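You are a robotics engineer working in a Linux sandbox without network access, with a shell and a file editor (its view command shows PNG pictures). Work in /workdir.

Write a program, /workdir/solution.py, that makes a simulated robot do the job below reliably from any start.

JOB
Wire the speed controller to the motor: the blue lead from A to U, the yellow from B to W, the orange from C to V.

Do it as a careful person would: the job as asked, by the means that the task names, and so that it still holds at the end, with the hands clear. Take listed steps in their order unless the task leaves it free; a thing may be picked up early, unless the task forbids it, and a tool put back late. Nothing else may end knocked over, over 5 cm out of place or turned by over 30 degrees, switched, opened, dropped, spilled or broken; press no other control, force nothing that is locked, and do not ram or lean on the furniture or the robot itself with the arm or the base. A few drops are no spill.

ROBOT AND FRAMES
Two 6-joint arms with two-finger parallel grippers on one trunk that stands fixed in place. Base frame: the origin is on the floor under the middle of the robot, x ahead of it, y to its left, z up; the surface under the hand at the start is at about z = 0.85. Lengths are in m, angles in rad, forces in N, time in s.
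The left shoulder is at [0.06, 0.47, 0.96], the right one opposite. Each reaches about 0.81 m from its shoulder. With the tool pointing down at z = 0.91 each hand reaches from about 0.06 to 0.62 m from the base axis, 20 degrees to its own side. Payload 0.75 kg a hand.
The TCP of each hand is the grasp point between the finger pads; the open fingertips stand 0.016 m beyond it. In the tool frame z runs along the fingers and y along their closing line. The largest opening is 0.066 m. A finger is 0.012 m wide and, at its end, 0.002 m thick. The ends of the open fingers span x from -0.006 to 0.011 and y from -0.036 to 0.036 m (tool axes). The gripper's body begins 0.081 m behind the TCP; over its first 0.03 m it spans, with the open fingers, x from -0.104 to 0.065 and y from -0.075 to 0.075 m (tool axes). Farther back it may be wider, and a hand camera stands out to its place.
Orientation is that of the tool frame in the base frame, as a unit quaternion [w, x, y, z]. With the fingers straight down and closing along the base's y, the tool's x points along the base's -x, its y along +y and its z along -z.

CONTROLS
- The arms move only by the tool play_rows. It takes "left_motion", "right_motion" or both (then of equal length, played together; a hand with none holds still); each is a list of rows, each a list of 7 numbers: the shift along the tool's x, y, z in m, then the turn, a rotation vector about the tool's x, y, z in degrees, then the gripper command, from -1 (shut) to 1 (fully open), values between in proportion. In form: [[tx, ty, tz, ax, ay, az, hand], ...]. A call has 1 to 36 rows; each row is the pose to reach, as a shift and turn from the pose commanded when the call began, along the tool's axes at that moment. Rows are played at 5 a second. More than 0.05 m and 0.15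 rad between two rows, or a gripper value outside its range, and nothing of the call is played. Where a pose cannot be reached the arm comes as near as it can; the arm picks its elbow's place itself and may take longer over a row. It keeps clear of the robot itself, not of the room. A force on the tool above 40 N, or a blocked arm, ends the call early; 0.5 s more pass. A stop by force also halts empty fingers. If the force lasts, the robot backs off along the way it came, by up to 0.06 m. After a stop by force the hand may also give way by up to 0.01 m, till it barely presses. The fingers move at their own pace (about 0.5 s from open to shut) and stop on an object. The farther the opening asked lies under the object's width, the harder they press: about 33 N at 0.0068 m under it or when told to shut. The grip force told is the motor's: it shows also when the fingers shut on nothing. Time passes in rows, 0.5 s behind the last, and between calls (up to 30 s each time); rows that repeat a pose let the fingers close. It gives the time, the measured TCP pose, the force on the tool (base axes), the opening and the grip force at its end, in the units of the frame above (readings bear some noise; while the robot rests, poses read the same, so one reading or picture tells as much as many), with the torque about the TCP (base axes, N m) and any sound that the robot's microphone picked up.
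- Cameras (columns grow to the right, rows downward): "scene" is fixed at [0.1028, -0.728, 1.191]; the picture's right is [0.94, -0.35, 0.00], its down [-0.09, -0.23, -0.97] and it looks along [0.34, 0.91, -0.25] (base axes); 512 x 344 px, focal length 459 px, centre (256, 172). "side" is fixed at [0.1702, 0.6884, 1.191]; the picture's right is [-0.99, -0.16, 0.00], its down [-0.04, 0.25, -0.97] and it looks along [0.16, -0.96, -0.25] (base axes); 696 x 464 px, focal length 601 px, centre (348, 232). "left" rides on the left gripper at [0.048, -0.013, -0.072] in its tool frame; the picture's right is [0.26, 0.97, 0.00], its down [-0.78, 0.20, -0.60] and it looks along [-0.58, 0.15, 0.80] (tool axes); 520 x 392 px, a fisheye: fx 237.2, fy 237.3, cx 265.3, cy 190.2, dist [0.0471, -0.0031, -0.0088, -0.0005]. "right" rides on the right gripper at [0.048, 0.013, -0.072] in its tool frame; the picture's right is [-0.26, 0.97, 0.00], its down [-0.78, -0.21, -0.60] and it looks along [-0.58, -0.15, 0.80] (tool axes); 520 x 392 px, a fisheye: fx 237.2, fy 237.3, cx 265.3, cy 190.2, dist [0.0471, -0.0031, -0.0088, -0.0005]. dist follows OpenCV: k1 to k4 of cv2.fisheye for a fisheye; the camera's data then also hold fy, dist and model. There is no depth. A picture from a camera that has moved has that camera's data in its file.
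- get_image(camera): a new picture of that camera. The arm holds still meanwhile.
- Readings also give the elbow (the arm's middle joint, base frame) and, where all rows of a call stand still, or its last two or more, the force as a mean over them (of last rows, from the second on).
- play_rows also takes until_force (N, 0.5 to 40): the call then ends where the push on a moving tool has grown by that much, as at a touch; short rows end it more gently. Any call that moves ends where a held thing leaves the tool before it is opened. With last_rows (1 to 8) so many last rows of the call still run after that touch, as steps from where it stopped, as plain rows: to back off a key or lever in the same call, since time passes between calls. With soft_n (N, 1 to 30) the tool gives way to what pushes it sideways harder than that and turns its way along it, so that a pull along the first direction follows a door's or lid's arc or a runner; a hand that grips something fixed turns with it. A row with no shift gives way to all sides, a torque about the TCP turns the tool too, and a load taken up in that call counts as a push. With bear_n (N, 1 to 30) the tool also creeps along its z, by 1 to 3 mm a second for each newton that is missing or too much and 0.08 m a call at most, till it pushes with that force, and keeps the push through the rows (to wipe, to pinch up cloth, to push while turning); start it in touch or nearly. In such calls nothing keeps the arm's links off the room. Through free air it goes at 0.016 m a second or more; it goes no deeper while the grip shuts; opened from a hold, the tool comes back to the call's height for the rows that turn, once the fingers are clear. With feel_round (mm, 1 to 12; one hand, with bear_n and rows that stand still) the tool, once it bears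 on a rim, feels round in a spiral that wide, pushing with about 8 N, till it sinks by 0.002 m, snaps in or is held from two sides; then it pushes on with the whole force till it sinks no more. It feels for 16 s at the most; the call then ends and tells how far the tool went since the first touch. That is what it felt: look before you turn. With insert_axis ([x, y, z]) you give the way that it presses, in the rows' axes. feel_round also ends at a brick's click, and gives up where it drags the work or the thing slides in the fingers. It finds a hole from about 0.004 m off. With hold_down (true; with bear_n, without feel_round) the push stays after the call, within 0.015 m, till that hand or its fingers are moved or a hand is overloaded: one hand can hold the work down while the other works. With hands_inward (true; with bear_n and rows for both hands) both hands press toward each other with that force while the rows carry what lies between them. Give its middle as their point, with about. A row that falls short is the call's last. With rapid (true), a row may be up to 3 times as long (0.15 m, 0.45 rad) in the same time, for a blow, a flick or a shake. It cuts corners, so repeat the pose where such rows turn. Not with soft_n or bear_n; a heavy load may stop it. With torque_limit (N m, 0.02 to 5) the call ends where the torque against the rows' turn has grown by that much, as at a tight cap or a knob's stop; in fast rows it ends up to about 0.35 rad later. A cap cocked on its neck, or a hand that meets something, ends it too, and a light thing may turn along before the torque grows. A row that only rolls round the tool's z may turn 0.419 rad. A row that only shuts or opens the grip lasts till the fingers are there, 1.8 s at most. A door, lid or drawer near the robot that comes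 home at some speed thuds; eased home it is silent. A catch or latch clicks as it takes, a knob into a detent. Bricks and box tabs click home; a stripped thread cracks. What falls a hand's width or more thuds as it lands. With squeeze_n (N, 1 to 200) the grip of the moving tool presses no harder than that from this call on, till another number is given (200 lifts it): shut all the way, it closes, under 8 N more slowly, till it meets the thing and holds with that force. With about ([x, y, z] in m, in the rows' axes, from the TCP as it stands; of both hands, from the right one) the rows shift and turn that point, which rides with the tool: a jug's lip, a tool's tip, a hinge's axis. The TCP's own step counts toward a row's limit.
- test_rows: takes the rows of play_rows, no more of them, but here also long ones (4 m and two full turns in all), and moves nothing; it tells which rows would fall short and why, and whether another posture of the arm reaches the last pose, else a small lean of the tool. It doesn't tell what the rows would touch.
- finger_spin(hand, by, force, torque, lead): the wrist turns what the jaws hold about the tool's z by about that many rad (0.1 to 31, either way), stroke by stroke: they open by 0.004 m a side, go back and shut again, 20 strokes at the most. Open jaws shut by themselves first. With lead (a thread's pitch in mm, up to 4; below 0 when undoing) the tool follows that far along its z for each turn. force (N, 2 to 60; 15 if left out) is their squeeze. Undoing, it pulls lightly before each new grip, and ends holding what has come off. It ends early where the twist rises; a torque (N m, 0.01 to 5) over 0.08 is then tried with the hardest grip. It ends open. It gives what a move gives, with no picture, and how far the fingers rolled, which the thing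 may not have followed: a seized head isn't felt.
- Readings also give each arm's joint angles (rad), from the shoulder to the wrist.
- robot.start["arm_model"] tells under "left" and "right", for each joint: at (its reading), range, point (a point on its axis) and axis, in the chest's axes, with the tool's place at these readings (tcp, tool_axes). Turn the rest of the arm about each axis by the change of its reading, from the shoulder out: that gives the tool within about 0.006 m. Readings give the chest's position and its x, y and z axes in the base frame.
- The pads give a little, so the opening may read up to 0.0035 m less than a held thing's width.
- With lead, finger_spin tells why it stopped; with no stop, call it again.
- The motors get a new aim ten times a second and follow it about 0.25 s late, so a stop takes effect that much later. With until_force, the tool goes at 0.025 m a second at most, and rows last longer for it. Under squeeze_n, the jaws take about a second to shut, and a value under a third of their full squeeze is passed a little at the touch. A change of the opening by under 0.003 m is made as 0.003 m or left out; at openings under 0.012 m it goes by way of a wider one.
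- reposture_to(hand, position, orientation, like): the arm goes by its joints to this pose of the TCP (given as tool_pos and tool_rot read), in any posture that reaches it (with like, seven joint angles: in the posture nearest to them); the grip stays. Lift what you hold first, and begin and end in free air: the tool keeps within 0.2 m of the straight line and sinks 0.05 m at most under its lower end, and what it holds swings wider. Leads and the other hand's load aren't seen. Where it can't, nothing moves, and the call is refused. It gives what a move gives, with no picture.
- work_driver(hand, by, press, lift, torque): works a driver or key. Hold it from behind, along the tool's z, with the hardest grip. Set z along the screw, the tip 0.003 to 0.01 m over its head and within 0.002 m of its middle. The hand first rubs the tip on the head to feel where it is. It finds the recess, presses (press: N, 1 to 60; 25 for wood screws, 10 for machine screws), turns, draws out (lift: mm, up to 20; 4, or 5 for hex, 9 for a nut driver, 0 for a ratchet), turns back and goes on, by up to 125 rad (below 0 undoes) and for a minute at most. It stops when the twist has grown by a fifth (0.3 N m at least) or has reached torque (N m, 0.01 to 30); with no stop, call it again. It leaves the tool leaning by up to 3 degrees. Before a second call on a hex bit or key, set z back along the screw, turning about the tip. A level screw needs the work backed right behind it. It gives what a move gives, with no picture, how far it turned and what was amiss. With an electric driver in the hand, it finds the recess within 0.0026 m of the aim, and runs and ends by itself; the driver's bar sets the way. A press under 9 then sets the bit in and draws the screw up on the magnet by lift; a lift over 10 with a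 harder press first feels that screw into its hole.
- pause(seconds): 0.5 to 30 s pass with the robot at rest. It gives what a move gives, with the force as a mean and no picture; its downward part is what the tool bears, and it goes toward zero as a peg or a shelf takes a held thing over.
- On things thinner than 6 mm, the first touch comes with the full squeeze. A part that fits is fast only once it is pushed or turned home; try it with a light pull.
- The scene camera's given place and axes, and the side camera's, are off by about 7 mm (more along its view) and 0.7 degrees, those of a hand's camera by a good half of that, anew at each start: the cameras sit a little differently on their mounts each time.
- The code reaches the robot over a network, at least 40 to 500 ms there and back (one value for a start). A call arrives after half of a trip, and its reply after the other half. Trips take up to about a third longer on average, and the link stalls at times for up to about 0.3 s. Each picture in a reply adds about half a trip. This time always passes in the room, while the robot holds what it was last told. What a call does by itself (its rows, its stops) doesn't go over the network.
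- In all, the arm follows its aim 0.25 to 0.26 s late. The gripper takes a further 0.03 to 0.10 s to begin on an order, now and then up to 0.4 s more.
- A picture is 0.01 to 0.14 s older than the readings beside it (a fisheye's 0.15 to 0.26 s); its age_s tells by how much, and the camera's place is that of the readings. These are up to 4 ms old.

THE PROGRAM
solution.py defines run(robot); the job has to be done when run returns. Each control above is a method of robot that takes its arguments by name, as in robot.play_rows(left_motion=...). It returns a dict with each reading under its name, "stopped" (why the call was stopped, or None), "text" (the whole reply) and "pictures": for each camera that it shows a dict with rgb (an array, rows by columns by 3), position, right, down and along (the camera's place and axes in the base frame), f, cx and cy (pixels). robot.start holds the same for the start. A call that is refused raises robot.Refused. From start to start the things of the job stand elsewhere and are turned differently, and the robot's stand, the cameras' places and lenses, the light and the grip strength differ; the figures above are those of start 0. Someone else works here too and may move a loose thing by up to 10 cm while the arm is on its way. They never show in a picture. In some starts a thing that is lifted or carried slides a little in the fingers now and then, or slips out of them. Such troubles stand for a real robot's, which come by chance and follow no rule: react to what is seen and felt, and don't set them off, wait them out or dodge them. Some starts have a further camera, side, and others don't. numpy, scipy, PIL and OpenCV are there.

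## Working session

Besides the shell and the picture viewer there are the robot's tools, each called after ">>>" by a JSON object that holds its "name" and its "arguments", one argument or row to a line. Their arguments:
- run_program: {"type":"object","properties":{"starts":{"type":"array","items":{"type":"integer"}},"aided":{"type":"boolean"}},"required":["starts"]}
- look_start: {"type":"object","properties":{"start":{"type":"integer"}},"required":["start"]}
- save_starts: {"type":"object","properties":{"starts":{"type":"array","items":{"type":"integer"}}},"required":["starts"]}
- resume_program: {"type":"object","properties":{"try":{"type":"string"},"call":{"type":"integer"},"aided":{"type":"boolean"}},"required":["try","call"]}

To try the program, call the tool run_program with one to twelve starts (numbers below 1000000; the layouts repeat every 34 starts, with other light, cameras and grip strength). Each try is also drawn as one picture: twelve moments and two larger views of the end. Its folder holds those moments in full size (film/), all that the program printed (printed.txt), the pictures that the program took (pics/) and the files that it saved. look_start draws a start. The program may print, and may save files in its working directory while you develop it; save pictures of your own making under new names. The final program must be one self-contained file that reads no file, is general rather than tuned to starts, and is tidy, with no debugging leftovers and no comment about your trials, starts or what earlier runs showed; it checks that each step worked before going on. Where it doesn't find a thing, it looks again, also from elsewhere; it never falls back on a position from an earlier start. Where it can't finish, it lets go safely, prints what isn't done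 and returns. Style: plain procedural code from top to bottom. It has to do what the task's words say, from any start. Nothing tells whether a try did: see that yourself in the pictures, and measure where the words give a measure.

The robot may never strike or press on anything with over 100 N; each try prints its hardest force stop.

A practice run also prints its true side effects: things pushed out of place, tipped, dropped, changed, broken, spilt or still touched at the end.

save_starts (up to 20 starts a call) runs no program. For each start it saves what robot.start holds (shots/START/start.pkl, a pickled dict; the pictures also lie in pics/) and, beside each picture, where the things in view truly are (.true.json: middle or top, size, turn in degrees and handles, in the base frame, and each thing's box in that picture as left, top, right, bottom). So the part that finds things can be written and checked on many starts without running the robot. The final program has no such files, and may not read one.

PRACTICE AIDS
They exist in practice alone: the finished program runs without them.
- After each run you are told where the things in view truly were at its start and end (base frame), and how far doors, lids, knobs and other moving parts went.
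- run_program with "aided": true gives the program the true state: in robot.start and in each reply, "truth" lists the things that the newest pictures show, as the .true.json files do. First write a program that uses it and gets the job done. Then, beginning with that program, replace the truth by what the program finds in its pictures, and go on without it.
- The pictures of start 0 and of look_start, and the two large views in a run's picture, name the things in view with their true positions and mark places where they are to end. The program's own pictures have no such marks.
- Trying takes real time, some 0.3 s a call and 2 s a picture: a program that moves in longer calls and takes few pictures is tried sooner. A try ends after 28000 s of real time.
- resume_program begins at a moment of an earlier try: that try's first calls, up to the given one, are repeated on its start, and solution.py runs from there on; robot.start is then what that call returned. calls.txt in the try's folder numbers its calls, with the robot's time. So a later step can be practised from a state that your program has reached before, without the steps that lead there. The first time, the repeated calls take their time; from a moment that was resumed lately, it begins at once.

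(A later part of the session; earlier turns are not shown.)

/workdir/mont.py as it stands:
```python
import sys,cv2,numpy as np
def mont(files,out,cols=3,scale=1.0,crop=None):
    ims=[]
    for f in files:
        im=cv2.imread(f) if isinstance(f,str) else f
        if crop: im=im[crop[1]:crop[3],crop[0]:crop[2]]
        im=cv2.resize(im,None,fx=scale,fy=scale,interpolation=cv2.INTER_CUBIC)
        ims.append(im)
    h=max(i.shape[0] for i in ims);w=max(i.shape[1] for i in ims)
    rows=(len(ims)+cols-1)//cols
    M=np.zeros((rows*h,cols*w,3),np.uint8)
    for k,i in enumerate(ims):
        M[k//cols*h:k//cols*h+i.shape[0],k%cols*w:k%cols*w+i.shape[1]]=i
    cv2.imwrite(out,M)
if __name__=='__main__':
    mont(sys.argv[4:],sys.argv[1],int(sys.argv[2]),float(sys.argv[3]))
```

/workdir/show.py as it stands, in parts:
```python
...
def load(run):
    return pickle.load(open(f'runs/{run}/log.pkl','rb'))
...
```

```bash
cd /workdir && cat rec.py dev_solution.py build.py ed.py br.py tr.sh top.py show.py; ls; ls runs | tail -30
```

```text
"""dev harness: records calls, looks and notes"""
import pickle,time,traceback,sys,numpy as np
import sol
np.set_printoptions(linewidth=220,precision=1,suppress=True)
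D=dict(calls=[],looks=[],notes=[],npic=0,cells=[])
LIMIT=1000
OUT=open('trace.txt','w')
class Rec:
    def __init__(s,robot): s.r=robot; s.start=robot.start; s.Refused=robot.Refused; D['start']={k:v for k,v in robot.start.items()}
    def __getattr__(s,n):
        f=getattr(s.r,n)
        def g(**k):
            if D.get('time',0)>LIMIT: raise TimeoutError()
            r=f(**k); keep={a:b for a,b in r.items() if a!='pictures'}
            if n=='get_image': D['npic']+=1; D['truth']=r.get('truth')
            elif 'time' in r: D['time']=r['time']
            D['calls'].append((n,k,keep))
            if 'feel_round' in k: say('      feel',k['bear_n'],[v for a,v in r.items() if 'first touch' in a],[v for a,v in r.items() if 'mean force' in a],r.get('heard'),(r.get('stopped') or 'NOT STOPPED')[28:90])
            elif r.get('stopped') or r.get('heard') not in (None,'snap') or 'out of reach' in r.get('text',''): say('   !!',n,r.get('stopped'),r.get('heard'),[l for l in r['text'].split('\n') if 'reach' in l or 'short' in l][:2])
            return r
        return g
def say(*a): print(f"[{len(D['calls'])} p{D['npic']-1} {D.get('time',0):.0f}s]",*a,file=OUT,flush=True)
def wrap(name,after=None,before=None):
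    if not hasattr(sol,name): return
    f=getattr(sol,name)
    def g(*a,**k):
        if before: before(*a,**k)
        r=f(*a,**k)
        if after: after(r,*a,**k)
        return r
    setattr(sol,name,g)
C={}
def rel(p):
    if p is None: return None
    T=sol.inverse(sol.stand_pose(C['cell']))@p
    return f"({T[0,3]*1000:.0f},{T[1,3]*1000:.0f},{T[2,3]*1000:.0f} {np.degrees(sol.heading(T)):.0f}d)"
def on_look(v,cell,arm,*a,**k):
    if 'st' in C and np.abs(C['st']-cell['state'][:3]).max()>0.012 and np.abs(C['st']-cell['state'][:3])[:2].max()>0.008 and D['cells']: say('      STAND JUMP',(cell['state'][:3]-C['st'])*1000)
    C['st']=cell['state'][:3].copy()
    C['cell']=cell
    D['looks'].append(dict(pic=D['npic']-1,call=len(D['calls']),hand=arm['hand'],eye=v['eye'].copy(),stand=sol.stand_pose(cell),reg=v['fit'],share=v.get('share'),possible=v.get('possible'),surprise=v.get('surprise'),slid=v.get('slid'),
        mount=arm['mount'].copy(),gains=arm['gains'].copy(),opening=arm['opening'],q=arm['q'].copy(),state=cell['state'].copy(),cov=cell['covariance'].copy(),truth=D.get('truth'),plugged=dict(cell['plugged']),fits=[],by=sys._getframe(2).f_code.co_name))
    v['index']=len(D['looks'])-1
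def on_register(r,cell,arm,v):
    if not r and v['possible']>25 and sys._getframe(2).f_code.co_name=='look': say('      unreg',arm['hand'][0],'%.2f/%d s%d'%(v['share'],v['possible'],v['surprise']))
def on_fit(r,v,colour,*a,**k):
    C['share']=r[1]
    if 'index' in v: D['looks'][v['index']]['fits'].append((colour,r[0],r[1]))
def on_play(r,cell,arm,aims):
    C['cell']=cell
    D['notes'].append(dict(call=len(D['calls']),hand=arm['hand'],q=arm['q'].copy(),aim=arm['aim'].copy(),lags=arm['lags'].copy(),tool=sol.tool_pose(cell,arm),stopped=r))
def keep_cell(cell,views,colour):
    import copy
    D['cells'].append((len(D['calls']),colour,[v.get('index') for v in views],copy.deepcopy({k:v for k,v in cell.items() if k!='robot'})))
def pre_check(cell,views):
    C['before']=set(cell['plugged']); keep_cell(cell,views,'')
def on_check(r,cell,views):
    say('SURVEY',''.join(cell['plugged']),'stand',cell['state'][:3]*1000,*(['CHANGED',C['before']^set(cell['plugged'])] if C['before']!=set(cell['plugged']) else []),*([r] if r else []))
def fmt(g): return None if g is None else tuple(round(float(v),2) if np.isscalar(v) else fmt(v) for v in g)
wrap('look',on_look); wrap('fit_plug',on_fit); wrap('play',on_play); wrap('register',on_register)
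wrap('next_step',lambda r,*a: r or say('NOTHING TO TRY'))
wrap('check_sockets',on_check,pre_check)
wrap('calibrate_camera',lambda r,c,a: say('camera',a['hand'],a['gains']*100))
wrap('find_stand',lambda r,c: say('find_stand',r,c['state'][:3]*1000))
wrap('find_plugs',lambda r,c,v,col: say('  ',col,*map(rel,r),*(['EXTRA VIEWS',len(v)] if len(v)>2 else [])))
wrap('is_free',lambda r,v,col,p: r or say('  covered',rel(p)))
wrap('plan_insertion',lambda r,c,n: r or say('  no plan',n))
wrap('pick',lambda r,c,a,col,p,g: r or say('    PICK FAILED'),lambda c,a,col,p,g: say('  pick',a['hand'][0],rel(p),fmt(g[:2]),'run-up %d'%(1000*sol.run_up(c,p))))
wrap('refind_plug',lambda r,v,col,g,s: r is not None or say('      refind failed',s,round(float(C['share']),2)))
wrap('see_held',lambda r,c,a,col,v: r or say('      not held',round(float(C['share']),2),a['opening']))
wrap('set_down',None,lambda c,a,p: say('  set down',rel(p@a['held'])))
wrap('insert',lambda r,c,a,col,n,*x: say('    seated' if n in c['plugged'] else '    NOT SEATED'),lambda c,a,col,n,roll,spot: say('  insert',n,round(roll,2),fmt(spot)))
wrap('press_stand',lambda r,c,a,s: say('      press',r,a['load'][:3],sol.carry(sol.inverse(sol.stand_pose(c))@sol.tool_pose(c,a),sol.TIP_BACK)*1000))
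def true_tip(c,a,n):
    L=D['looks'][-1]
    if not L['truth'] or not L['fits']: return ''
    col=L['fits'][-1][0]; st=truth('motor test stand'); t=truth(col+' plug',(sol.tool_pose(c,a)@a['held'])[:3,3])
    if not st or not t: return ''
    S=sol.frame(np.array(st['centre'])*[1,1,0]+[0,0,0.85],sol.turn(np.radians(st['yaw']+90)*sol.Z))@sol.frame(-0.032*sol.X)
    ax=sol.turn(np.radians(t['yaw']+90)*sol.Z)@sol.turn(-np.radians(t['tilt']-90)*sol.Y)@sol.X
    return (sol.carry(sol.inverse(S),np.array(t['centre'])+0.0243*ax)-sol.SOCKETS[n])*1000
wrap('pin_offset',lambda r,c,a,n: sys._getframe(2).f_code.co_name=='enter' and say('      tip',r*1000,true_tip(c,a,n),'sh %.2f'%C['share'],D['looks'][-1]['possible'],a['load'][:3]))
def on_push(r,c,a,*x):
    k=C['k0']; N=[n for n in D['notes'] if n['call']>k]; t0=C['t0']; S=sol.stand_pose(c)[:3,:3]
    say('      push',r,*[f"{((n['tool'][:3,3]-t0)@S*1000)[0]:.1f}F{'%d,%d,%d'%tuple(np.round(np.array(D['calls'][n['call']-1][2][a['hand']+'_force'])@S))}" for n in N],'helper',(sol.tool_pose(c,sol.other_arm(c,a))[:3,3]-C['h0'])@S*1000)
def pre_push(c,a,*x): C['h0']=sol.tool_pose(c,sol.other_arm(c,a))[:3,3]; C['k0']=len(D['calls']); C['t0']=sol.tool_pose(c,a)[:3,3]
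wrap('push_home',on_push,pre_push)
wrap('move',lambda r,c,a,*g,**k: r or say('      move failed',a['hand'],rel(g[-1]),sys._getframe(2).f_code.co_name))
wrap('draw_out',lambda r,*a: say('  drawn',r),lambda c,col,p: say('  DRAW OUT',rel(p)))
wrap('reseat',None,lambda c,n,*a: say('  RESEAT',n))
wrap('set_opening',lambda r,c,a,o: o==0 and not 0.0095<a['opening']<0.012 and say('      shut on',a['opening']))
def truth(name,near=None):
    t=[t for t in D.get('truth') or [] if t['name']==name]
    if not t: return None
    return min(t,key=lambda t:0 if near is None else np.linalg.norm(np.array(t['centre'])-near))
def main(robot,f):
    t=time.time(); c=time.process_time()
    try: f(Rec(robot))
    except Exception: traceback.print_exc(file=OUT); print('CRASH')
    say('real',round(time.time()-t),'cpu',round(time.process_time()-c))
    pickle.dump(D,open('log.pkl','wb')); OUT.close()
import sys
sys.path.insert(0,'/workdir')
import rec, sol
def run(robot): rec.main(robot,sol.run)
import glob
src=''.join(open(f).read() for f in sorted(glob.glob('/workdir/src/*.py')))
open('/workdir/sol.py','w').write(src.rstrip()+'\n')
def sub(f,a,b,count=1):
    p='/workdir/src/'+f+'.py'; s=open(p).read()
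    assert a in s,(f,a)
    open(p,'w').write(s.replace(a,b) if count==0 else s.replace(a,b,count))
def fun(f,name,new):
    """replace top-level function name by new text ('' deletes)"""
    import re
    p='/workdir/src/'+f+'.py'; s=open(p).read()
    a=s.index('def '+name+'('); m=re.search(r'\n\n\n(?=\S)',s[a:]); b=a+m.end() if m else len(s)
    open(p,'w').write(s[:a]+(new.strip('\n')+'\n\n\n' if new.strip() else '')+s[b:])
"""brief trace: br.py RUNPREFIX"""
import sys,glob,re
for d in sorted(glob.glob('runs/'+sys.argv[1]+'*'),key=lambda d:int(d.split('start')[-1])):
    out=[]
    try: lines=open(d+'/trace.txt').read().split('\n')
    except OSError: print(d,'no trace'); continue
    for l in lines:
        m=re.match(r'\[(\d+) (p-?\d+) (\d+)s\] *(.*)',l)
        if not m:
            if l.strip() and not l.startswith('  '): out.append(l[:100])
            continue
        c,p,t,s=m.groups(); s=re.sub(' +',' ',s)
        if s.startswith(('camera','find_stand True','press True','drawn True')): continue
        if s.startswith('SURVEY'): out.append('|'+p+(' '+s.split(']',1)[1] if s.split(']',1)[1].strip() else ''))
        elif s.startswith(('blue','yellow','orange')): out+=[s] if 'EXTRA' in s or '(' not in s else []
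        elif s.startswith('pick'): out.append(re.sub(r'pick (.) \((-?\d+),(-?\d+),-?\d+ (-?\d+)d\).*run-up (\d+)',r'\1(\2,\3,\4)',s))
        elif s.startswith('insert'): out.append(s.split()[1])
        elif s.startswith('set down'): out.append(re.sub(r'set down \((-?\d+),(-?\d+).*',r'>(\1,\2)',s))
        elif s.startswith('tip'): out.append('~')
        elif s.startswith('push'):
            F=re.findall(r'F(-?\d+)',s); out.append(('+' if 'True' in s else 'PUSHFAIL')+str(len(F)-1))
        elif s=='seated': pass
        elif s.startswith('real'): out.append('END '+t+'s '+s)
        else: out.append('{'+s[:90]+'}')
    print(d[5:],' '.join(out).replace('~ ','~'))
#!/bin/bash
# tr.sh RUNPREFIX [pattern to drop]
for d in runs/$1*; do echo; echo "== $d"; grep -vE "camera|find_stand|\^\^|${2:-zzzz}" $d/trace.txt | sed -E 's/^\[[0-9]+ (p[0-9]+) [0-9]+s\] *(SURVEY)/\n\1 \2/; s/^\[[^]]*\] */; /; s/ +/ /g; s/\[ /[/g; s/ \]/]/g' | cut -c1-${3:-200} | tr -d '\n' | sed -E 's/(p[0-9]+ SURVEY)/\n\1/g'; done; echo
"""top.py RUN k1 k2 ...: bench maps (stand frame) of survey k; x up, y left"""
import sys,numpy as np,cv2,sol,show
from sol import *
from mont import mont
def bench(v,h=0.004,s=0.0012):
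    x,y=np.meshgrid(np.arange(0.06,-0.26,-s),np.arange(0.3,-0.3,-s),indexing='ij')
    P=np.stack([x,y,0*x+h],-1); px=project(v,carry(inverse(v['eye'])@v['L']['stand'],P)).astype(np.float32)
    im=cv2.remap(np.clip(v['colour']**0.8*255,0,255),px,None,cv2.INTER_LINEAR); w=cv2.remap(1-v['hidden'],px,None,cv2.INTER_LINEAR)
    return im,w/(np.linalg.norm(carry(v['L']['stand'],P)-v['eye'][:3,3],axis=-1)**30+1e-30)
if __name__=='__main__':
    ims=[]; cols=3
    for a in sys.argv[1:]:
        if 'start' in a: run=a; D=show.load(run); F=show.files(run); continue
        for k in (range(len(D['cells'])) if a=='all' else [int(a)]):
            call,col,idx,cell=D['cells'][k]
            parts=[bench(show.view_of(run,D,D['looks'][i]['pic'],F)) for i in idx]
            best=np.argmax([w for _,w in parts],0); im=np.zeros_like(parts[0][0])
            for j,(p,_) in enumerate(parts): im[best==j]=p[best==j]
            im=im[...,::-1].astype(np.uint8).copy(); cv2.putText(im,f"{run[4:]} #{k} {col} {''.join(cell['plugged'])}",(4,260),0,0.5,(255,255,255),1); ims.append(im)
    mont(ims,'v/a.png',cols)
"""show.py RUN p1 p2 ... [-c cols] [-s scale] [-z x0,y0,x1,y1] [-f]: program pictures by index, with fits drawn"""
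import sys,glob,json,pickle,numpy as np,cv2,sol
from mont import mont
def files(run): return [f for f in sorted(glob.glob(f'runs/{run}/pics/*.png')) if not f.split('/')[-1].startswith('000_')]
def load(run):
    return pickle.load(open(f'runs/{run}/log.pkl','rb'))
def view_of(run,D,p,F=None):
    f=(F or files(run))[p]; L=[l for l in D['looks'] if l['pic']==p][0]
    pic=dict(D['start']['pictures'][L['hand']]); pic['rgb']=cv2.imread(f)[...,::-1].copy()
    v=sol.prepare(pic,L['gains']); v['opening']=L['opening']; v['eye']=L['eye']; v['hidden']=sol.hand_mask(v,L['mount'],L['opening']); v['L']=L; v['registered']=L['reg']
    return v
def draw(im,v,T,P,c,s):
    for u in sol.project(v,sol.carry(sol.inverse(v['eye'])@T,P)):
        if np.abs(u).max()<3000: cv2.circle(im,(int(((u[0]+.5)*s-.5)*8),int(((u[1]+.5)*s-.5)*8)),9,c,-1,cv2.LINE_AA,3)
if __name__=='__main__':
    a=sys.argv[1:]; opt=lambda k,d:(a.pop(a.index(k)+1),a.remove(k))[0] if k in a else d
    cols=int(opt('-c',2)); s=float(opt('-s',1.3)); z=opt('-z',None); fits='-f' in a
    if fits: a.remove('-f')
    run=a[0]; D=load(run); F=files(run); ims=[]
    for p in map(int,a[1:]):
        im=cv2.resize(cv2.imread(F[p]),None,fx=s,fy=s,interpolation=cv2.INTER_CUBIC)
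        if fits and any(l['pic']==p for l in D['looks']):
            v=view_of(run,D,p,F); L=v['L']
            for a_,b_,_,_ in sol.STAND_EDGES: draw(im,v,L['stand'],sol.between(a_,b_,8),(0,255,0),s)
            for col,pose,share in L['fits']:
                if share>0.3: draw(im,v,pose,sol.plug_outline(sol.carry(sol.inverse(pose),v['eye'][:3,3]))[0],(255,0,255),s)
        if z: x0,y0,x1,y1=[int(float(t)*s) for t in z.split(',')]; im=im[y0:y1,x0:x1].copy()
        cv2.putText(im,str(p),(4,18),0,0.6,(0,255,255),2); ims.append(im)
    mont(ims,'v/a.png',cols)
G.pkl
MN.pkl
__pycache__
an1.py
an2.py
br.py
build.py
crops.py
dev.py
dev_solution.py
ed.py
fing.pkl
fing.py
fing2.py
kin.py
lay.pkl
lay.py
mont.py
old_g_handling.py
per.py
pics
rec.py
runs
shots
show.py
sol.py
solution.py
src
src_v3
src_v4
src_v5
st1.py
st2.py
st3.pkl
st3.py
st4.pkl
st4.py
st5.py
start0
summ.py
t1.pkl
t1.py
t1.txt
t10.py
t11.py
t12.py
t13.py
t14.py
t15.py
t16.py
t17.py
t18.py
t19.py
t2.py
t20.py
t21.py
t22.py
t23.pkl
t23.py
t24.py
t25.py
t26.pkl
t26.py
t27.py
t28.py
t29.py
t3.py
t4.py
t5.py
t6.py
t7.py
t8.py
t9.py
top.py
tr.py
tr.sh
v
vis.py
zoom.py
012_start7
013_start0
013_start20
013_start25
013_start7
014_start0
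014_start20
014_start3
014_start7
015_start0
015_start20
015_start3
015_start7
016_start0
016_start20
016_start3
016_start7
017_start0
018_start0
018_start20
018_start3
018_start7
019_start12
019_start15
019_start16
019_start2
019_start20
019_start22
019_start25
019_start5
```

```bash
cd /workdir && python3 br.py 019
```

```text
019_start2 |p8 r(-43,-76,5) >(-124,10) |p15 r(-60,-159,-10) U ~+3 |p26 l(-143,25,59) A ~+4 |p36 yellow (-90,203,7 21d) (-57,110,5 21d) EXTRA VIEWS 4 {DRAW OUT (-57,110,5 21d)} {shut on 0.0018} |p43  CHANGED {'U'} blue (-4,161,6 8d) EXTRA VIEWS 6 l(-4,161,8) {!! play_rows stopped in row 4 (left hand): the force on the tool passed its limit at 40 N } {move failed left (-4,116,38 -165d) straddle} {PICK FAILED} |p50  {'U': np.float64(0.002054162727867126)} {RESEAT U} PUSHFAIL0 |p56  CHANGED {'U'} l(-108,90,9) >(-138,10) |p62 l(-127,144,28) B ~+4 |p72 l(-129,-15,-45) >(-85,-79) |p79 r(-88,-81,-33) W ~PUSHFAIL2 ~~PUSHFAIL2 ~PUSHFAIL2 ~PUSHFAIL2 ~>(-88,-81) {NOT SEATED} |p106 r(-85,-79,-25) W ~+5 |p117 orange (-92,58,6 9d) (-72,-35,8 10d) EXTRA VIEWS 6 r(-72,-35,10) V ~PUSHFAIL2 ~PUSHFAIL2 ~PUSHFAIL2 ~PUSHFAIL2 ~{!! play_rows stopped in row 5 (right hand): the arm was blocked (hand on something outside} PUSHFAIL6 ~PUSHFAIL6 >(-108,-26) {NOT SEATED} |p148 orange (-158,-9,7 155d) (-117,-66,6 -85d) EXTRA VIEWS 6 l(-117,-66,-85) Traceback (most recent call last): TimeoutError END 1001s real 2255 cpu 101
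019_start5 |p8 r(-123,-86,4) >(-116,-9) |p15 r(-116,-188,-33) U ~+4 |p26 l(-89,41,31) A ~+3 |p36 yellow (9,291,6 28d) (54,205,5 28d) EXTRA VIEWS 4 l(54,205,28) >(-124,1) |p44 l(-137,123,37) B ~+3 |p55 r(-117,-24,-35) W ~PUSHFAIL2 ~+3 |p70 orange (-89,61,6 29d) (-57,-30,7 24d) EXTRA VIEWS 6 {DRAW OUT (-57,-30,7 24d)} {shut on 0.0013} |p79 orange (-92,58,6 20d) (-91,-50,7 11d) EXTRA VIEWS 6 l(-92,58,20) C ~+4 |p94 r(-88,-64,-34) V ~~+3 |p107 END 679s real 1457 cpu 74
019_start12 |p8 r(-80,-96,7) >(-114,-10) |p15 r(-68,-193,-19) U ~+3 |p26 l(-98,20,20) A ~+4 |p36 l(-134,98,-9) >(-137,1) |p42 l(-146,145,35) B ~+3 |p53 l(-131,-22,-51) >(-122,-49) |p60 r(-124,-61,-34) W ~+3 |p71 {DRAW OUT (-59,-36,7 -59d)} {shut on 0.0015} |p76 l(-115,46,-59) >(-125,0) |p82 l(-133,97,74) C ~+3 |p92 l(-121,-29,-56) >(-136,-20) |p99 r(-140,-32,-36) V ~+4 |p111 END 697s real 1579 cpu 64
019_start15 |p8 r(-54,-107,-10) >(-94,-47) |p14 r(-93,-51,17) >(-93,-49) |p20 r(-93,-50,19) >(-134,-50) |p26 r(-135,-52,3) >(-133,-50) |p32 r(-137,-51,5) >(-135,-50) |p39 r(-139,-52,1) >(-136,-50) |p46 r(-142,-52,1) >(-137,-50) |p53 r(-140,-52,3) >(-134,-50) |p59 r(-139,-55,-0) >(-133,-50) |p65 r(-138,-53,0) >(-136,-50) |p72 l(-72,18,4) >(-79,-60) |p79 l(-83,110,35) B ~+4 |p89 r(-77,-66,-40) W {move failed left (47,-11,177 113d) press_stand} {press False [ 1.2 -0.8 -0.2] [-148.6 203.1 198.4]} >(-75,-61) {NOT SEATED} |p97 r(-74,-54,-20) W ~+2 |p107 {DRAW OUT (-49,-11,6 3d)} {shut on 0.0017} |p113 l(-55,82,-2) C ~+4 |p124 r(-89,-27,-26) V {unreg l 0.38/29 s0} ~{!! play_rows stopped in row 5 (right hand): the arm was blocked (hand on something outside} PUSHFAIL5 ~PUSHFAIL5 {unreg r 0.26/145 s3} ~{!! play_rows stopped in row 7 (right hand): the arm was blocked; the commanded pose is now} PUSHFAIL6 {unreg r 0.26/145 s44}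 {unreg r 0.42/101 s15} ~PUSHFAIL3 >(-123,-15) {NOT SEATED} {STAND JUMP [ 20.9 -38.1 59. ]} |p149 l(-155,27,-71) >(-136,-10) Traceback (most recent call last): TimeoutError END 1002s real 1900 cpu 89
019_start16 |p8 r(-62,-106,2) >(-67,-50) |p15 r(-67,-55,25) >(-67,-51) |p22 r(-67,-55,26) >(-64,-49) |p28 r(-64,-56,20) >(-64,-49) |p34 r(-64,-58,20) >(-64,-50) |p41 r(-67,-57,24) >(-67,-51) |p48 r(-70,-61,22) >(-66,-50) |p55 r(-68,-57,28) >(-68,-52) |p62 r(-70,-57,23) >(-64,-49) |p69 r(-67,-57,25) >(-135,-0) |p76 l(-106,81,23) {unreg l 0.23/44 s2} {unreg l 0.33/33 s0} B {unreg r 0.30/153 s15} ~+3 |p87 r(-63,-35,-11) W ~+5 |p99 {DRAW OUT (-36,34,8 5d)} {shut on 0.0016} |p104 l(-94,24,-12) >(-127,-10) |p110 l(-90,96,11) C {unreg r 0.30/153 s2} ~+5 |p121 r(-112,-37,-35) V ~+4 |p132 END 758s real 1485 cpu 78
019_start20 |p8 r(-76,-91,5) >(-96,-9) |p15 r(-85,-164,-26) U ~+4 |p26 l(-71,26,13) A ~+3 |p36 l(-65,130,17) >(-129,-2) |p43 l(-141,121,37) B {unreg r 0.29/78 s23} ~+3 |p53 r(-118,-20,-34) W ~PUSHFAIL2 ~+4 |p68 orange (-66,48,6 10d) (-51,-45,7 11d) EXTRA VIEWS 6 {DRAW OUT (-66,48,6 10d)} {shut on 0.0019} |p77 {DRAW OUT (-51,-45,7 10d)} {shut on 0.005} |p83 l(-114,43,15) C ~+4 |p95 r(-91,-69,-37) V ~+3 |p106 END 666s real 1451 cpu 69
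019_start22 |p8 r(-78,-127,-0) >(-64,-60) |p15 r(-65,-67,22) >(-105,29) |p23 r(-103,-162,-37) {unreg r 0.33/27 s0} U ~+3 |p34 l(-109,41,39) A ~+4 |p44 yellow (-95,64,5 1d) (-83,-29,7 -1d) EXTRA VIEWS 6 l(-95,64,1) B ~PUSHFAIL2 ~+4 |p61 r(-84,-34,-31) {move failed right (-131,-6,93 149d) straddle} {move failed right (-113,-106,327 -174d) withdraw} {PICK FAILED} |p63 r(-82,-33,-29) {move failed right (-133,-5,95 151d) straddle} {move failed right (-116,-108,327 -173d) withdraw} {PICK FAILED} |p65 {DRAW OUT (-84,-34,6 -31d)} {shut on 0.0023} |p70 r(-113,-21,-41) W {move failed left (47,-11,177 113d) press_stand} {press False [ 1.2 -0.6 0.1] [-92.6 264.2 198.5]} >(-117,-23) {NOT SEATED} |p79 r(-117,-23,-29) W {move failed left (47,-11,177 113d) press_stand} {press False [ 1.5 -0.9 0.9] [-91.8 266.4 197.6]} >(-115,-19) {NOT SEATED} |p88 r(-117,-21,-24) W {move failed left (47,-11,177 113d) press_stand} {press False [ 1.5 -0.4 0.7] [-91.3 266.1 197.1]} >(-122,-20) {NOT SEATED} |p98 r(-124,-23,-23) W {move failed left (47,-11,177 113d) press_stand} {press False [ 0.3 -0.9 0.6] [-90.4 266.4 196.9]} >(-120,-20) {NOT SEATED} |p107 r(-122,-23,-21) W {move failed left (47,-11,177 113d) press_stand} {press False [ 1.5 -0.1 0.6] [-90.1 266.7 196.9]} >(-118,-18) {NOT SEATED} |p116 r(-119,-22,-19) W {move failed left (47,-11,177 113d) press_stand} {press False [ 1.7 -0.7 0.5] [-89.8 267.1 196.9]} >(-118,-22) {NOT SEATED} |p124 orange (-89,95,7 32d) (-80,-35,7 14d) EXTRA VIEWS 6 l(-89,95,32) C ~PUSHFAIL6 ~~PUSHFAIL6 ~+5 |p148  CHANGED {'C'} {'C': np.float64(0.003853968051932277)} {RESEAT C} PUSHFAIL6 |p154  {'C': np.float64(0.002474288858788365)} {RESEAT C} PUSHFAIL6 |p160  {'C': np.float64(0.002333282563204475)} {RESEAT C} PUSHFAIL6 Traceback (most recent call last): TimeoutError END 1004s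 real 2773 cpu 112
019_start25 |p8 r(-58,-89,-34) >(-112,4) |p14 r(-111,-165,-32) U ~+4 |p24 l(-113,14,35) {refind failed 0.003 0.12} {shut on 0.0051} {PICK FAILED} |p29 l(-95,20,33) {refind failed 0.003 0.65} {refind failed 0.003 0.27} {PICK FAILED} |p37 {DRAW OUT (-85,28,6 29d)} {shut on 0.0024} |p43 l(-99,15,22) A ~+3 |p55 l(-78,142,18) >(-122,20) |p61 l(-127,182,34) B ~+3 |p71 r(-119,-7,-45) W {unreg l 0.10/41 s3} ~+3 |p83 orange (-44,142,5 24d) (-87,36,6 -103d) EXTRA VIEWS 6 {DRAW OUT (-44,142,5 24d)} {refind failed 0.003 0.31} {shut on 0.002} |p94 orange (-52,139,5 26d) (-67,93,6 -52d) EXTRA VIEWS 6 {DRAW OUT (-52,139,5 26d)} {shut on 0.0018} |p105 orange (-67,133,6 22d) (-71,89,6 -43d) EXTRA VIEWS 6 l(-71,89,-43) >(-124,11) |p116 {DRAW OUT (-97,118,6 67d)} {shut on 0.002} |p121 l(-161,2,-159) >(-136,-39) |p130 l(-123,74,111) C ~+4 |p141 l(-125,-26,-91) {refind failed 0.004 0.27} {refind failed 0.003 0.15} {shut on 0.0015} {PICK FAILED} |p146 l(-30,-5,-57) {unreg l 0.34/97 s19} >(-108,-39) {unreg l 0.13/98 s17} {STAND JUMP [ -62.9 6.2 -104.7]} |p153 orange (-57,-20,5 -2d) EXTRA VIEWS 6 {DRAW OUT (-57,-20,5 -2d)} {refind failed 0.003 0.52} {shut on 0.0} Traceback (most recent call last): TimeoutError END 1004s real 2093 cpu 118
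```

```bash
cd /workdir && head -40 runs/019_start15/trace.txt | cut -c1-200; head -24 runs/019_start16/trace.txt | cut -c1-200; python3 top.py 019_start15 0 1 3 019_start16 0 1 2
```

```text
[5 p1 6s] camera left [ 92.3 100.  108.7]
[10 p3 13s] camera right [ 94.  100.  101.9]
[19 p6 33s] find_stand True [454.5 130.9 -38.8]
[24 p8 41s] SURVEY  stand [453.7 135.1  -8.1]
[24 p8 41s]    blue (-54,-107,6 -10d) (-71,-201,6 -10d)
[24 p8 41s]   pick r (-54,-107,6 -10d) (0.26, 0.0) run-up 0
[34 p12 58s]   set down (-94,-47,6 17d)
[42 p14 73s] SURVEY  stand [452.5 132.9  -2.2]
[42 p14 73s]    blue (-93,-51,7 17d) (-70,-202,6 -20d)
[42 p14 73s]   pick r (-93,-51,7 17d) (0.26, 0.0) run-up 0
[52 p18 90s]   set down (-93,-49,6 17d)
[60 p20 104s] SURVEY  stand [451.7 133.5   3.6]
[60 p20 104s]    blue (-93,-50,6 19d) (-70,-201,7 -19d)
[60 p20 104s]   pick r (-93,-50,6 19d) (0.26, 0.0) run-up 0
[70 p24 121s]   set down (-134,-50,6 -0d)
[78 p26 136s] SURVEY  stand [451.5 133.7   6.9]
[78 p26 136s]    blue (-135,-52,7 3d) (-97,-177,6 -12d)
[78 p26 136s]   pick r (-135,-52,7 3d) (0.26, 0.0) run-up 0
[88 p30 153s]   set down (-133,-50,7 0d)
[96 p32 167s] SURVEY  stand [451.1 133.8   7. ]
[96 p32 167s]    blue (-137,-51,7 5d) (-100,-173,6 -12d)
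[96 p32 167s]   pick r (-137,-51,7 5d) (0.26, 0.0) run-up 0
[109 p37 189s]   set down (-135,-50,6 0d)
[117 p39 203s] SURVEY  stand [451.1 133.7   7.9]
[117 p39 203s]    blue (-139,-52,7 1d) (-104,-171,7 -11d)
[117 p39 203s]   pick r (-139,-52,7 1d) (0.26, 0.0) run-up 0
[130 p44 224s]   set down (-136,-50,6 0d)
[138 p46 238s] SURVEY  stand [451.  133.5   9.2]
[138 p46 238s]    blue (-142,-52,7 1d) (-108,-167,7 -10d)
[138 p46 238s]   pick r (-142,-52,7 1d) (0.26, 0.0) run-up 0
[151 p51 260s]   set down (-137,-50,6 0d)
[159 p53 273s] SURVEY  stand [451.  133.5   8.8]
[159 p53 273s]    blue (-140,-52,6 3d) (-109,-166,7 -9d)
[159 p53 273s]   pick r (-140,-52,6 3d) (0.26, 0.0) run-up 0
[169 p57 291s]   set down (-134,-50,6 0d)
[177 p59 305s] SURVEY  stand [451.2 133.1   9. ]
[177 p59 305s]    blue (-139,-55,7 -0d) (-110,-165,7 -9d)
[177 p59 305s]   pick r (-139,-55,7 -0d) (0.26, 0.0) run-up 0
[187 p63 322s]   set down (-133,-50,6 0d)
[195 p65 336s] SURVEY  stand [451.2 133.2  10.2]
[5 p1 6s] camera left [ 97.5 100.  103.3]
[10 p3 12s] camera right [100.9 100.   95.2]
[19 p6 31s] find_stand True [505.3  87.7 -18.6]
[24 p8 38s] SURVEY  stand [504.2  94.2   3.4]
[24 p8 38s]    blue (-62,-106,7 2d) (-57,-203,7 1d)
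[24 p8 38s]   pick r (-62,-106,7 2d) (0.26, 0.0) run-up 0
[37 p13 58s]   set down (-67,-50,6 34d)
[45 p15 73s] SURVEY  stand [503.5  95.3   9.6]
[45 p15 73s]    blue (-67,-55,7 25d) (-57,-206,6 -9d)
[45 p15 73s]   pick r (-67,-55,7 25d) (0.26, 0.0) run-up 0
[58 p20 95s]   set down (-67,-51,6 34d)
[66 p22 108s] SURVEY  stand [504.1  97.   14.8]
[66 p22 108s]    blue (-67,-55,8 26d) (-56,-206,6 -10d)
[66 p22 108s]   pick r (-67,-55,8 26d) (0.26, 0.0) run-up 0
[76 p26 124s]   set down (-64,-49,7 34d)
[84 p28 138s] SURVEY  stand [504.4  98.1  19. ]
[84 p28 138s]    blue (-64,-56,8 20d) (-56,-207,7 -11d)
[84 p28 138s]   pick r (-64,-56,8 20d) (0.26, 0.0) run-up 0
[94 p32 155s]   set down (-64,-49,7 34d)
[102 p34 168s] SURVEY  stand [504.3  98.4  21.5]
[102 p34 168s]    blue (-64,-58,8 20d) (-55,-202,7 -10d)
[102 p34 168s]   pick r (-64,-58,8 20d) (0.26, 0.0) run-up 0
[115 p39 190s]   set down (-64,-50,6 34d)
[123 p41 203s] SURVEY  stand [504.   98.7  22.4]
```

View /workdir/v/a.png

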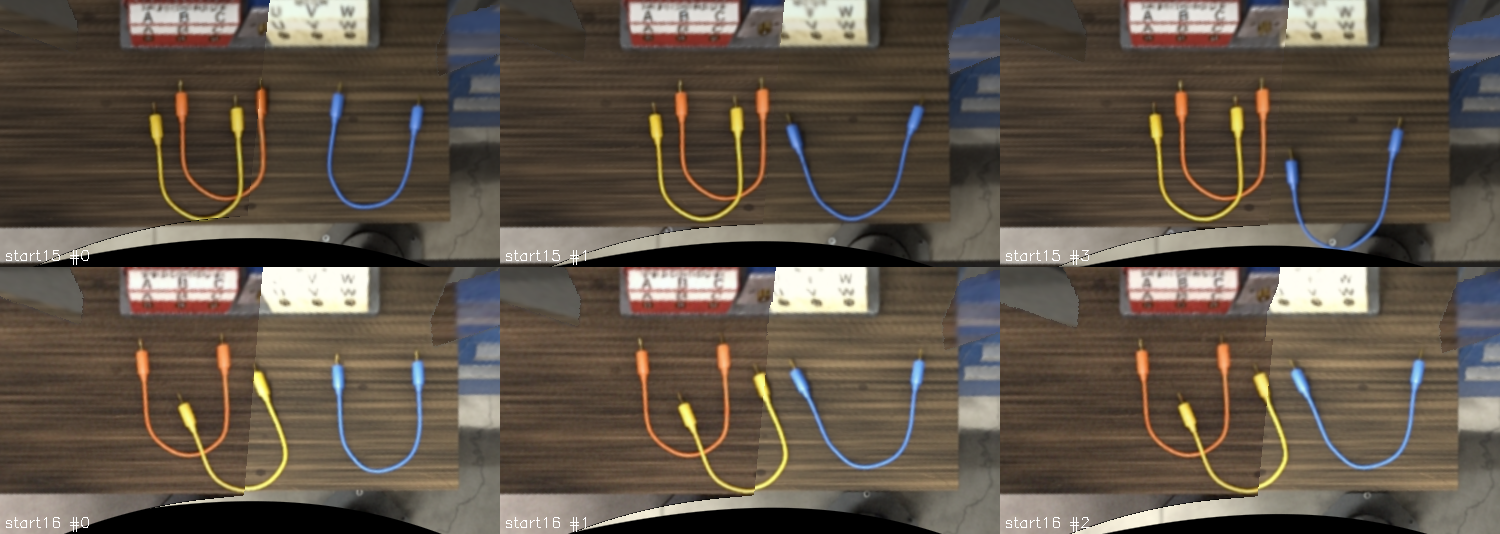

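```bash
cd /workdir && python3 top.py 019_start25 all
```

```text
(no output)
```

View /workdir/v/a.png

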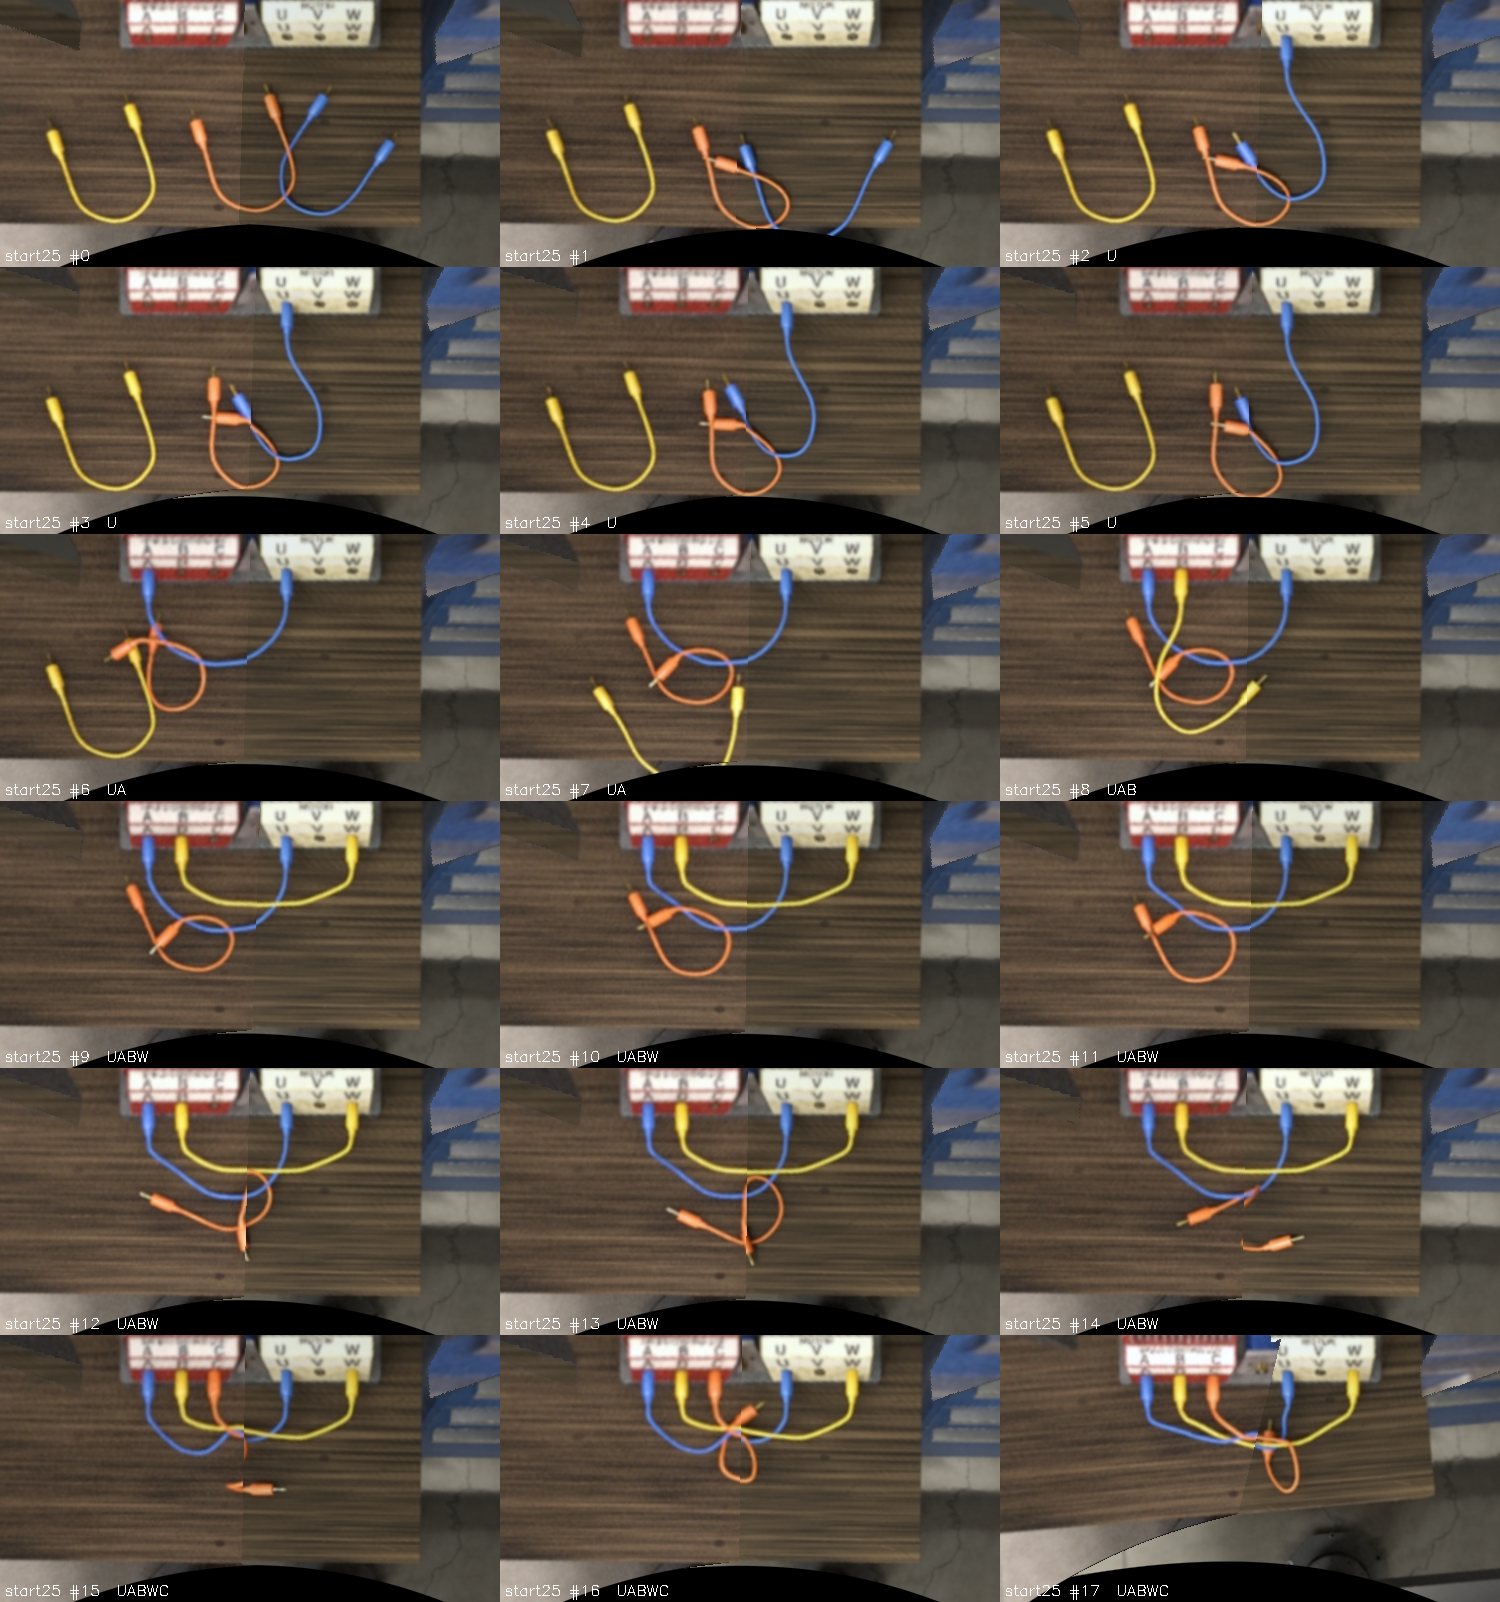

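```bash
cd /workdir && cat lay.py | head -40; ls shots/5 shots/5/pics; python3 -c "
import json
t=json.load(open('shots/5/pics/000_scene.true.json'))
print(json.dumps(t)[:1800])"
```

```text
import json,glob,pickle,numpy as np
L={}
for s in range(34):
    T={}
    for f in glob.glob(f'shots/{s}/pics/*.true.json'):
        for t in json.load(open(f))['things']:
            T[(t['name'],tuple(t['centre']))]=t
    L[s]=list(T.values())
pickle.dump(L,open('lay.pkl','wb'))
for s in L:
    st=[t for t in L[s] if t['name']=='motor test stand'][0]; c=np.array(st['centre'])-[0.032,0,0]
    o=f"{s:2d} face {c[0]:.3f} {c[1]:+.3f} |"
    for col in ['blue','orange','yellow']:
        P=sorted([t for t in L[s] if t['name']==col+' plug'],key=lambda t:t['centre'][1])
        o+=' '+col[0]+' '+' '.join(f"({(t['centre'][0]-c[0])*1000:4.0f},{(t['centre'][1]-c[1])*1000:4.0f})" for t in P)+f" {P[0]['yaw']+90:3.0f}"
    b=[t for t in L[s] if t['name']=='servo test board']
    if b: o+=f" | board ({(b[0]['centre'][0]-c[0])*1000:4.0f},{(b[0]['centre'][1]-c[1])*1000:4.0f}) {b[0]['yaw']+90:.0f}"
    print(o)
print(b)
shots/5:
pics
start.pkl

shots/5/pics:
000_left.json
000_left.png
000_left.true.json
000_right.json
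000_right.png
000_right.true.json
000_scene.json
000_scene.png
000_scene.true.json
000_side.json
000_side.png
000_side.true.json
{"time_s": 0.0, "things": [{"name": "yellow lead", "centre": [0.468, 0.265, 0.853], "corners": [[0.538, 0.245, 0.856], [0.497, 0.332, 0.856], [0.434, 0.29, 0.852], [0.46, 0.222, 0.852]], "top_z": 0.856, "box": [151, 231, 216, 270]}, {"name": "yellow plug", "centre": [0.519, 0.342, 0.856], "size": [0.012, 0.012, 0.049], "yaw": -65.0, "tilt": 90, "foot_top_z": [0.85, 0.862], "box": [122, 258, 152, 267]}, {"name": "yellow plug", "centre": [0.559, 0.255, 0.856], "size": [0.012, 0.012, 0.049], "yaw": -65.0, "tilt": 90, "foot_top_z": [0.85, 0.862], "box": [143, 227, 170, 235]}, {"name": "orange lead", "centre": [0.345, 0.047, 0.853], "corners": [[0.413, 0.02, 0.856], [0.382, 0.11, 0.856], [0.315, 0.075, 0.852], [0.333, 0.005, 0.852]], "top_z": 0.856, "box": [283, 200, 337, 231]}, {"name": "orange plug", "centre": [0.404, 0.118, 0.856], "size": [0.012, 0.012, 0.049], "yaw": -71.0, "tilt": 90, "foot_top_z": [0.85, 0.862], "box": [257, 219, 283, 227]}, {"name": "orange plug", "centre": [0.435, 0.027, 0.856], "size": [0.012, 0.012, 0.049], "yaw": -71.0, "tilt": 90, "foot_top_z": [0.85, 0.862], "box": [269, 196, 293, 203]}, {"name": "blue lead", "centre": [0.285, -0.072, 0.852], "corners": [[0.341, -0.119, 0.856], [0.339, -0.023, 0.856], [0.254, -0.044, 0.85], [0.259, -0.104, 0.85]], "top_z": 0.856, "box": [335, 183, 390, 213]}, {"name": "blue plug", "centre": [0.363, -0.022, 0.856], "size": [0.012, 0.012, 0.049], "yaw": -89.0, "tilt": 90, "foot_top_z": [0.85, 0.862], "box": [313, 195, 335, 204]}, {"name": "blue plug", "centre": [0.365, -0.118, 0.856], "size": [0.012, 0.012, 0.049], "yaw": -89.0, "tilt": 90, "foot_top_z": [0.85, 0.862], "box": [332, 178,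 353, 186]}, {"name": "motor test stand", "centre": [0.533, 0.055, 0.883], "size": [0.31, 0.066, 0.067], "yaw": -93.0, "tilt": 0,
```

```bash
cd /workdir && cat > t30.py <<'E'
import pickle,numpy as np,cv2
from mont import mont
L=pickle.load(open('lay.pkl','rb'))
ims=[]
for s in L:
    st=[t for t in L[s] if t['name']=='motor test stand'][0]; c=np.array(st['centre'][:2]); a=np.radians(st['yaw']+90)
    R=np.array([[np.cos(a),-np.sin(a)],[np.sin(a),np.cos(a)]]); c=c-R@[0.032,0]
    im=np.full((150,270,3),40,np.uint8)
    px=lambda p:(int(150-((np.array(p[:2])-c)@R)[1]*430),int(40-((np.array(p[:2])-c)@R)[0]*430))
    cv2.rectangle(im,(150-66,12),(150+66,40),(150,150,150),1)
    for col,bgr in (('blue',(255,120,40)),('orange',(20,120,255)),('yellow',(40,230,240))):
        P=[t for t in L[s] if t['name']==col+' plug']
        for t in P:
            d=np.array([np.cos(np.radians(t['yaw']+90)),np.sin(np.radians(t['yaw']+90))]); m=np.array(t['centre'][:2])
            cv2.line(im,px(m+0.01*d),px(m-0.016*d),bgr,5); cv2.line(im,px(m+0.024*d),px(m-0.07*d),bgr,1,cv2.LINE_AA)
        if len(P)==2:
            mid=(np.array(P[0]['centre'][:2])+P[1]['centre'][:2])/2-0.07*d; n=np.array([-d[1],d[0]])
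            pts=[px(mid+0.048*np.cos(t)*n-0.055*np.sin(t)*d) for t in np.linspace(0,np.pi,12)]
            cv2.polylines(im,[np.array(pts)],False,bgr,1,cv2.LINE_AA)
    cv2.putText(im,f"{s} {c[0]:.2f} {c[1]:+.2f} {np.degrees(a):.0f}",(2,10),0,0.38,(255,255,255),1)
    cv2.rectangle(im,(0,0),(269,149),(0,0,0),1); ims.append(im)
mont(ims,'v/a.png',6)
E
python3 t30.py
```

```text
(no output)
```

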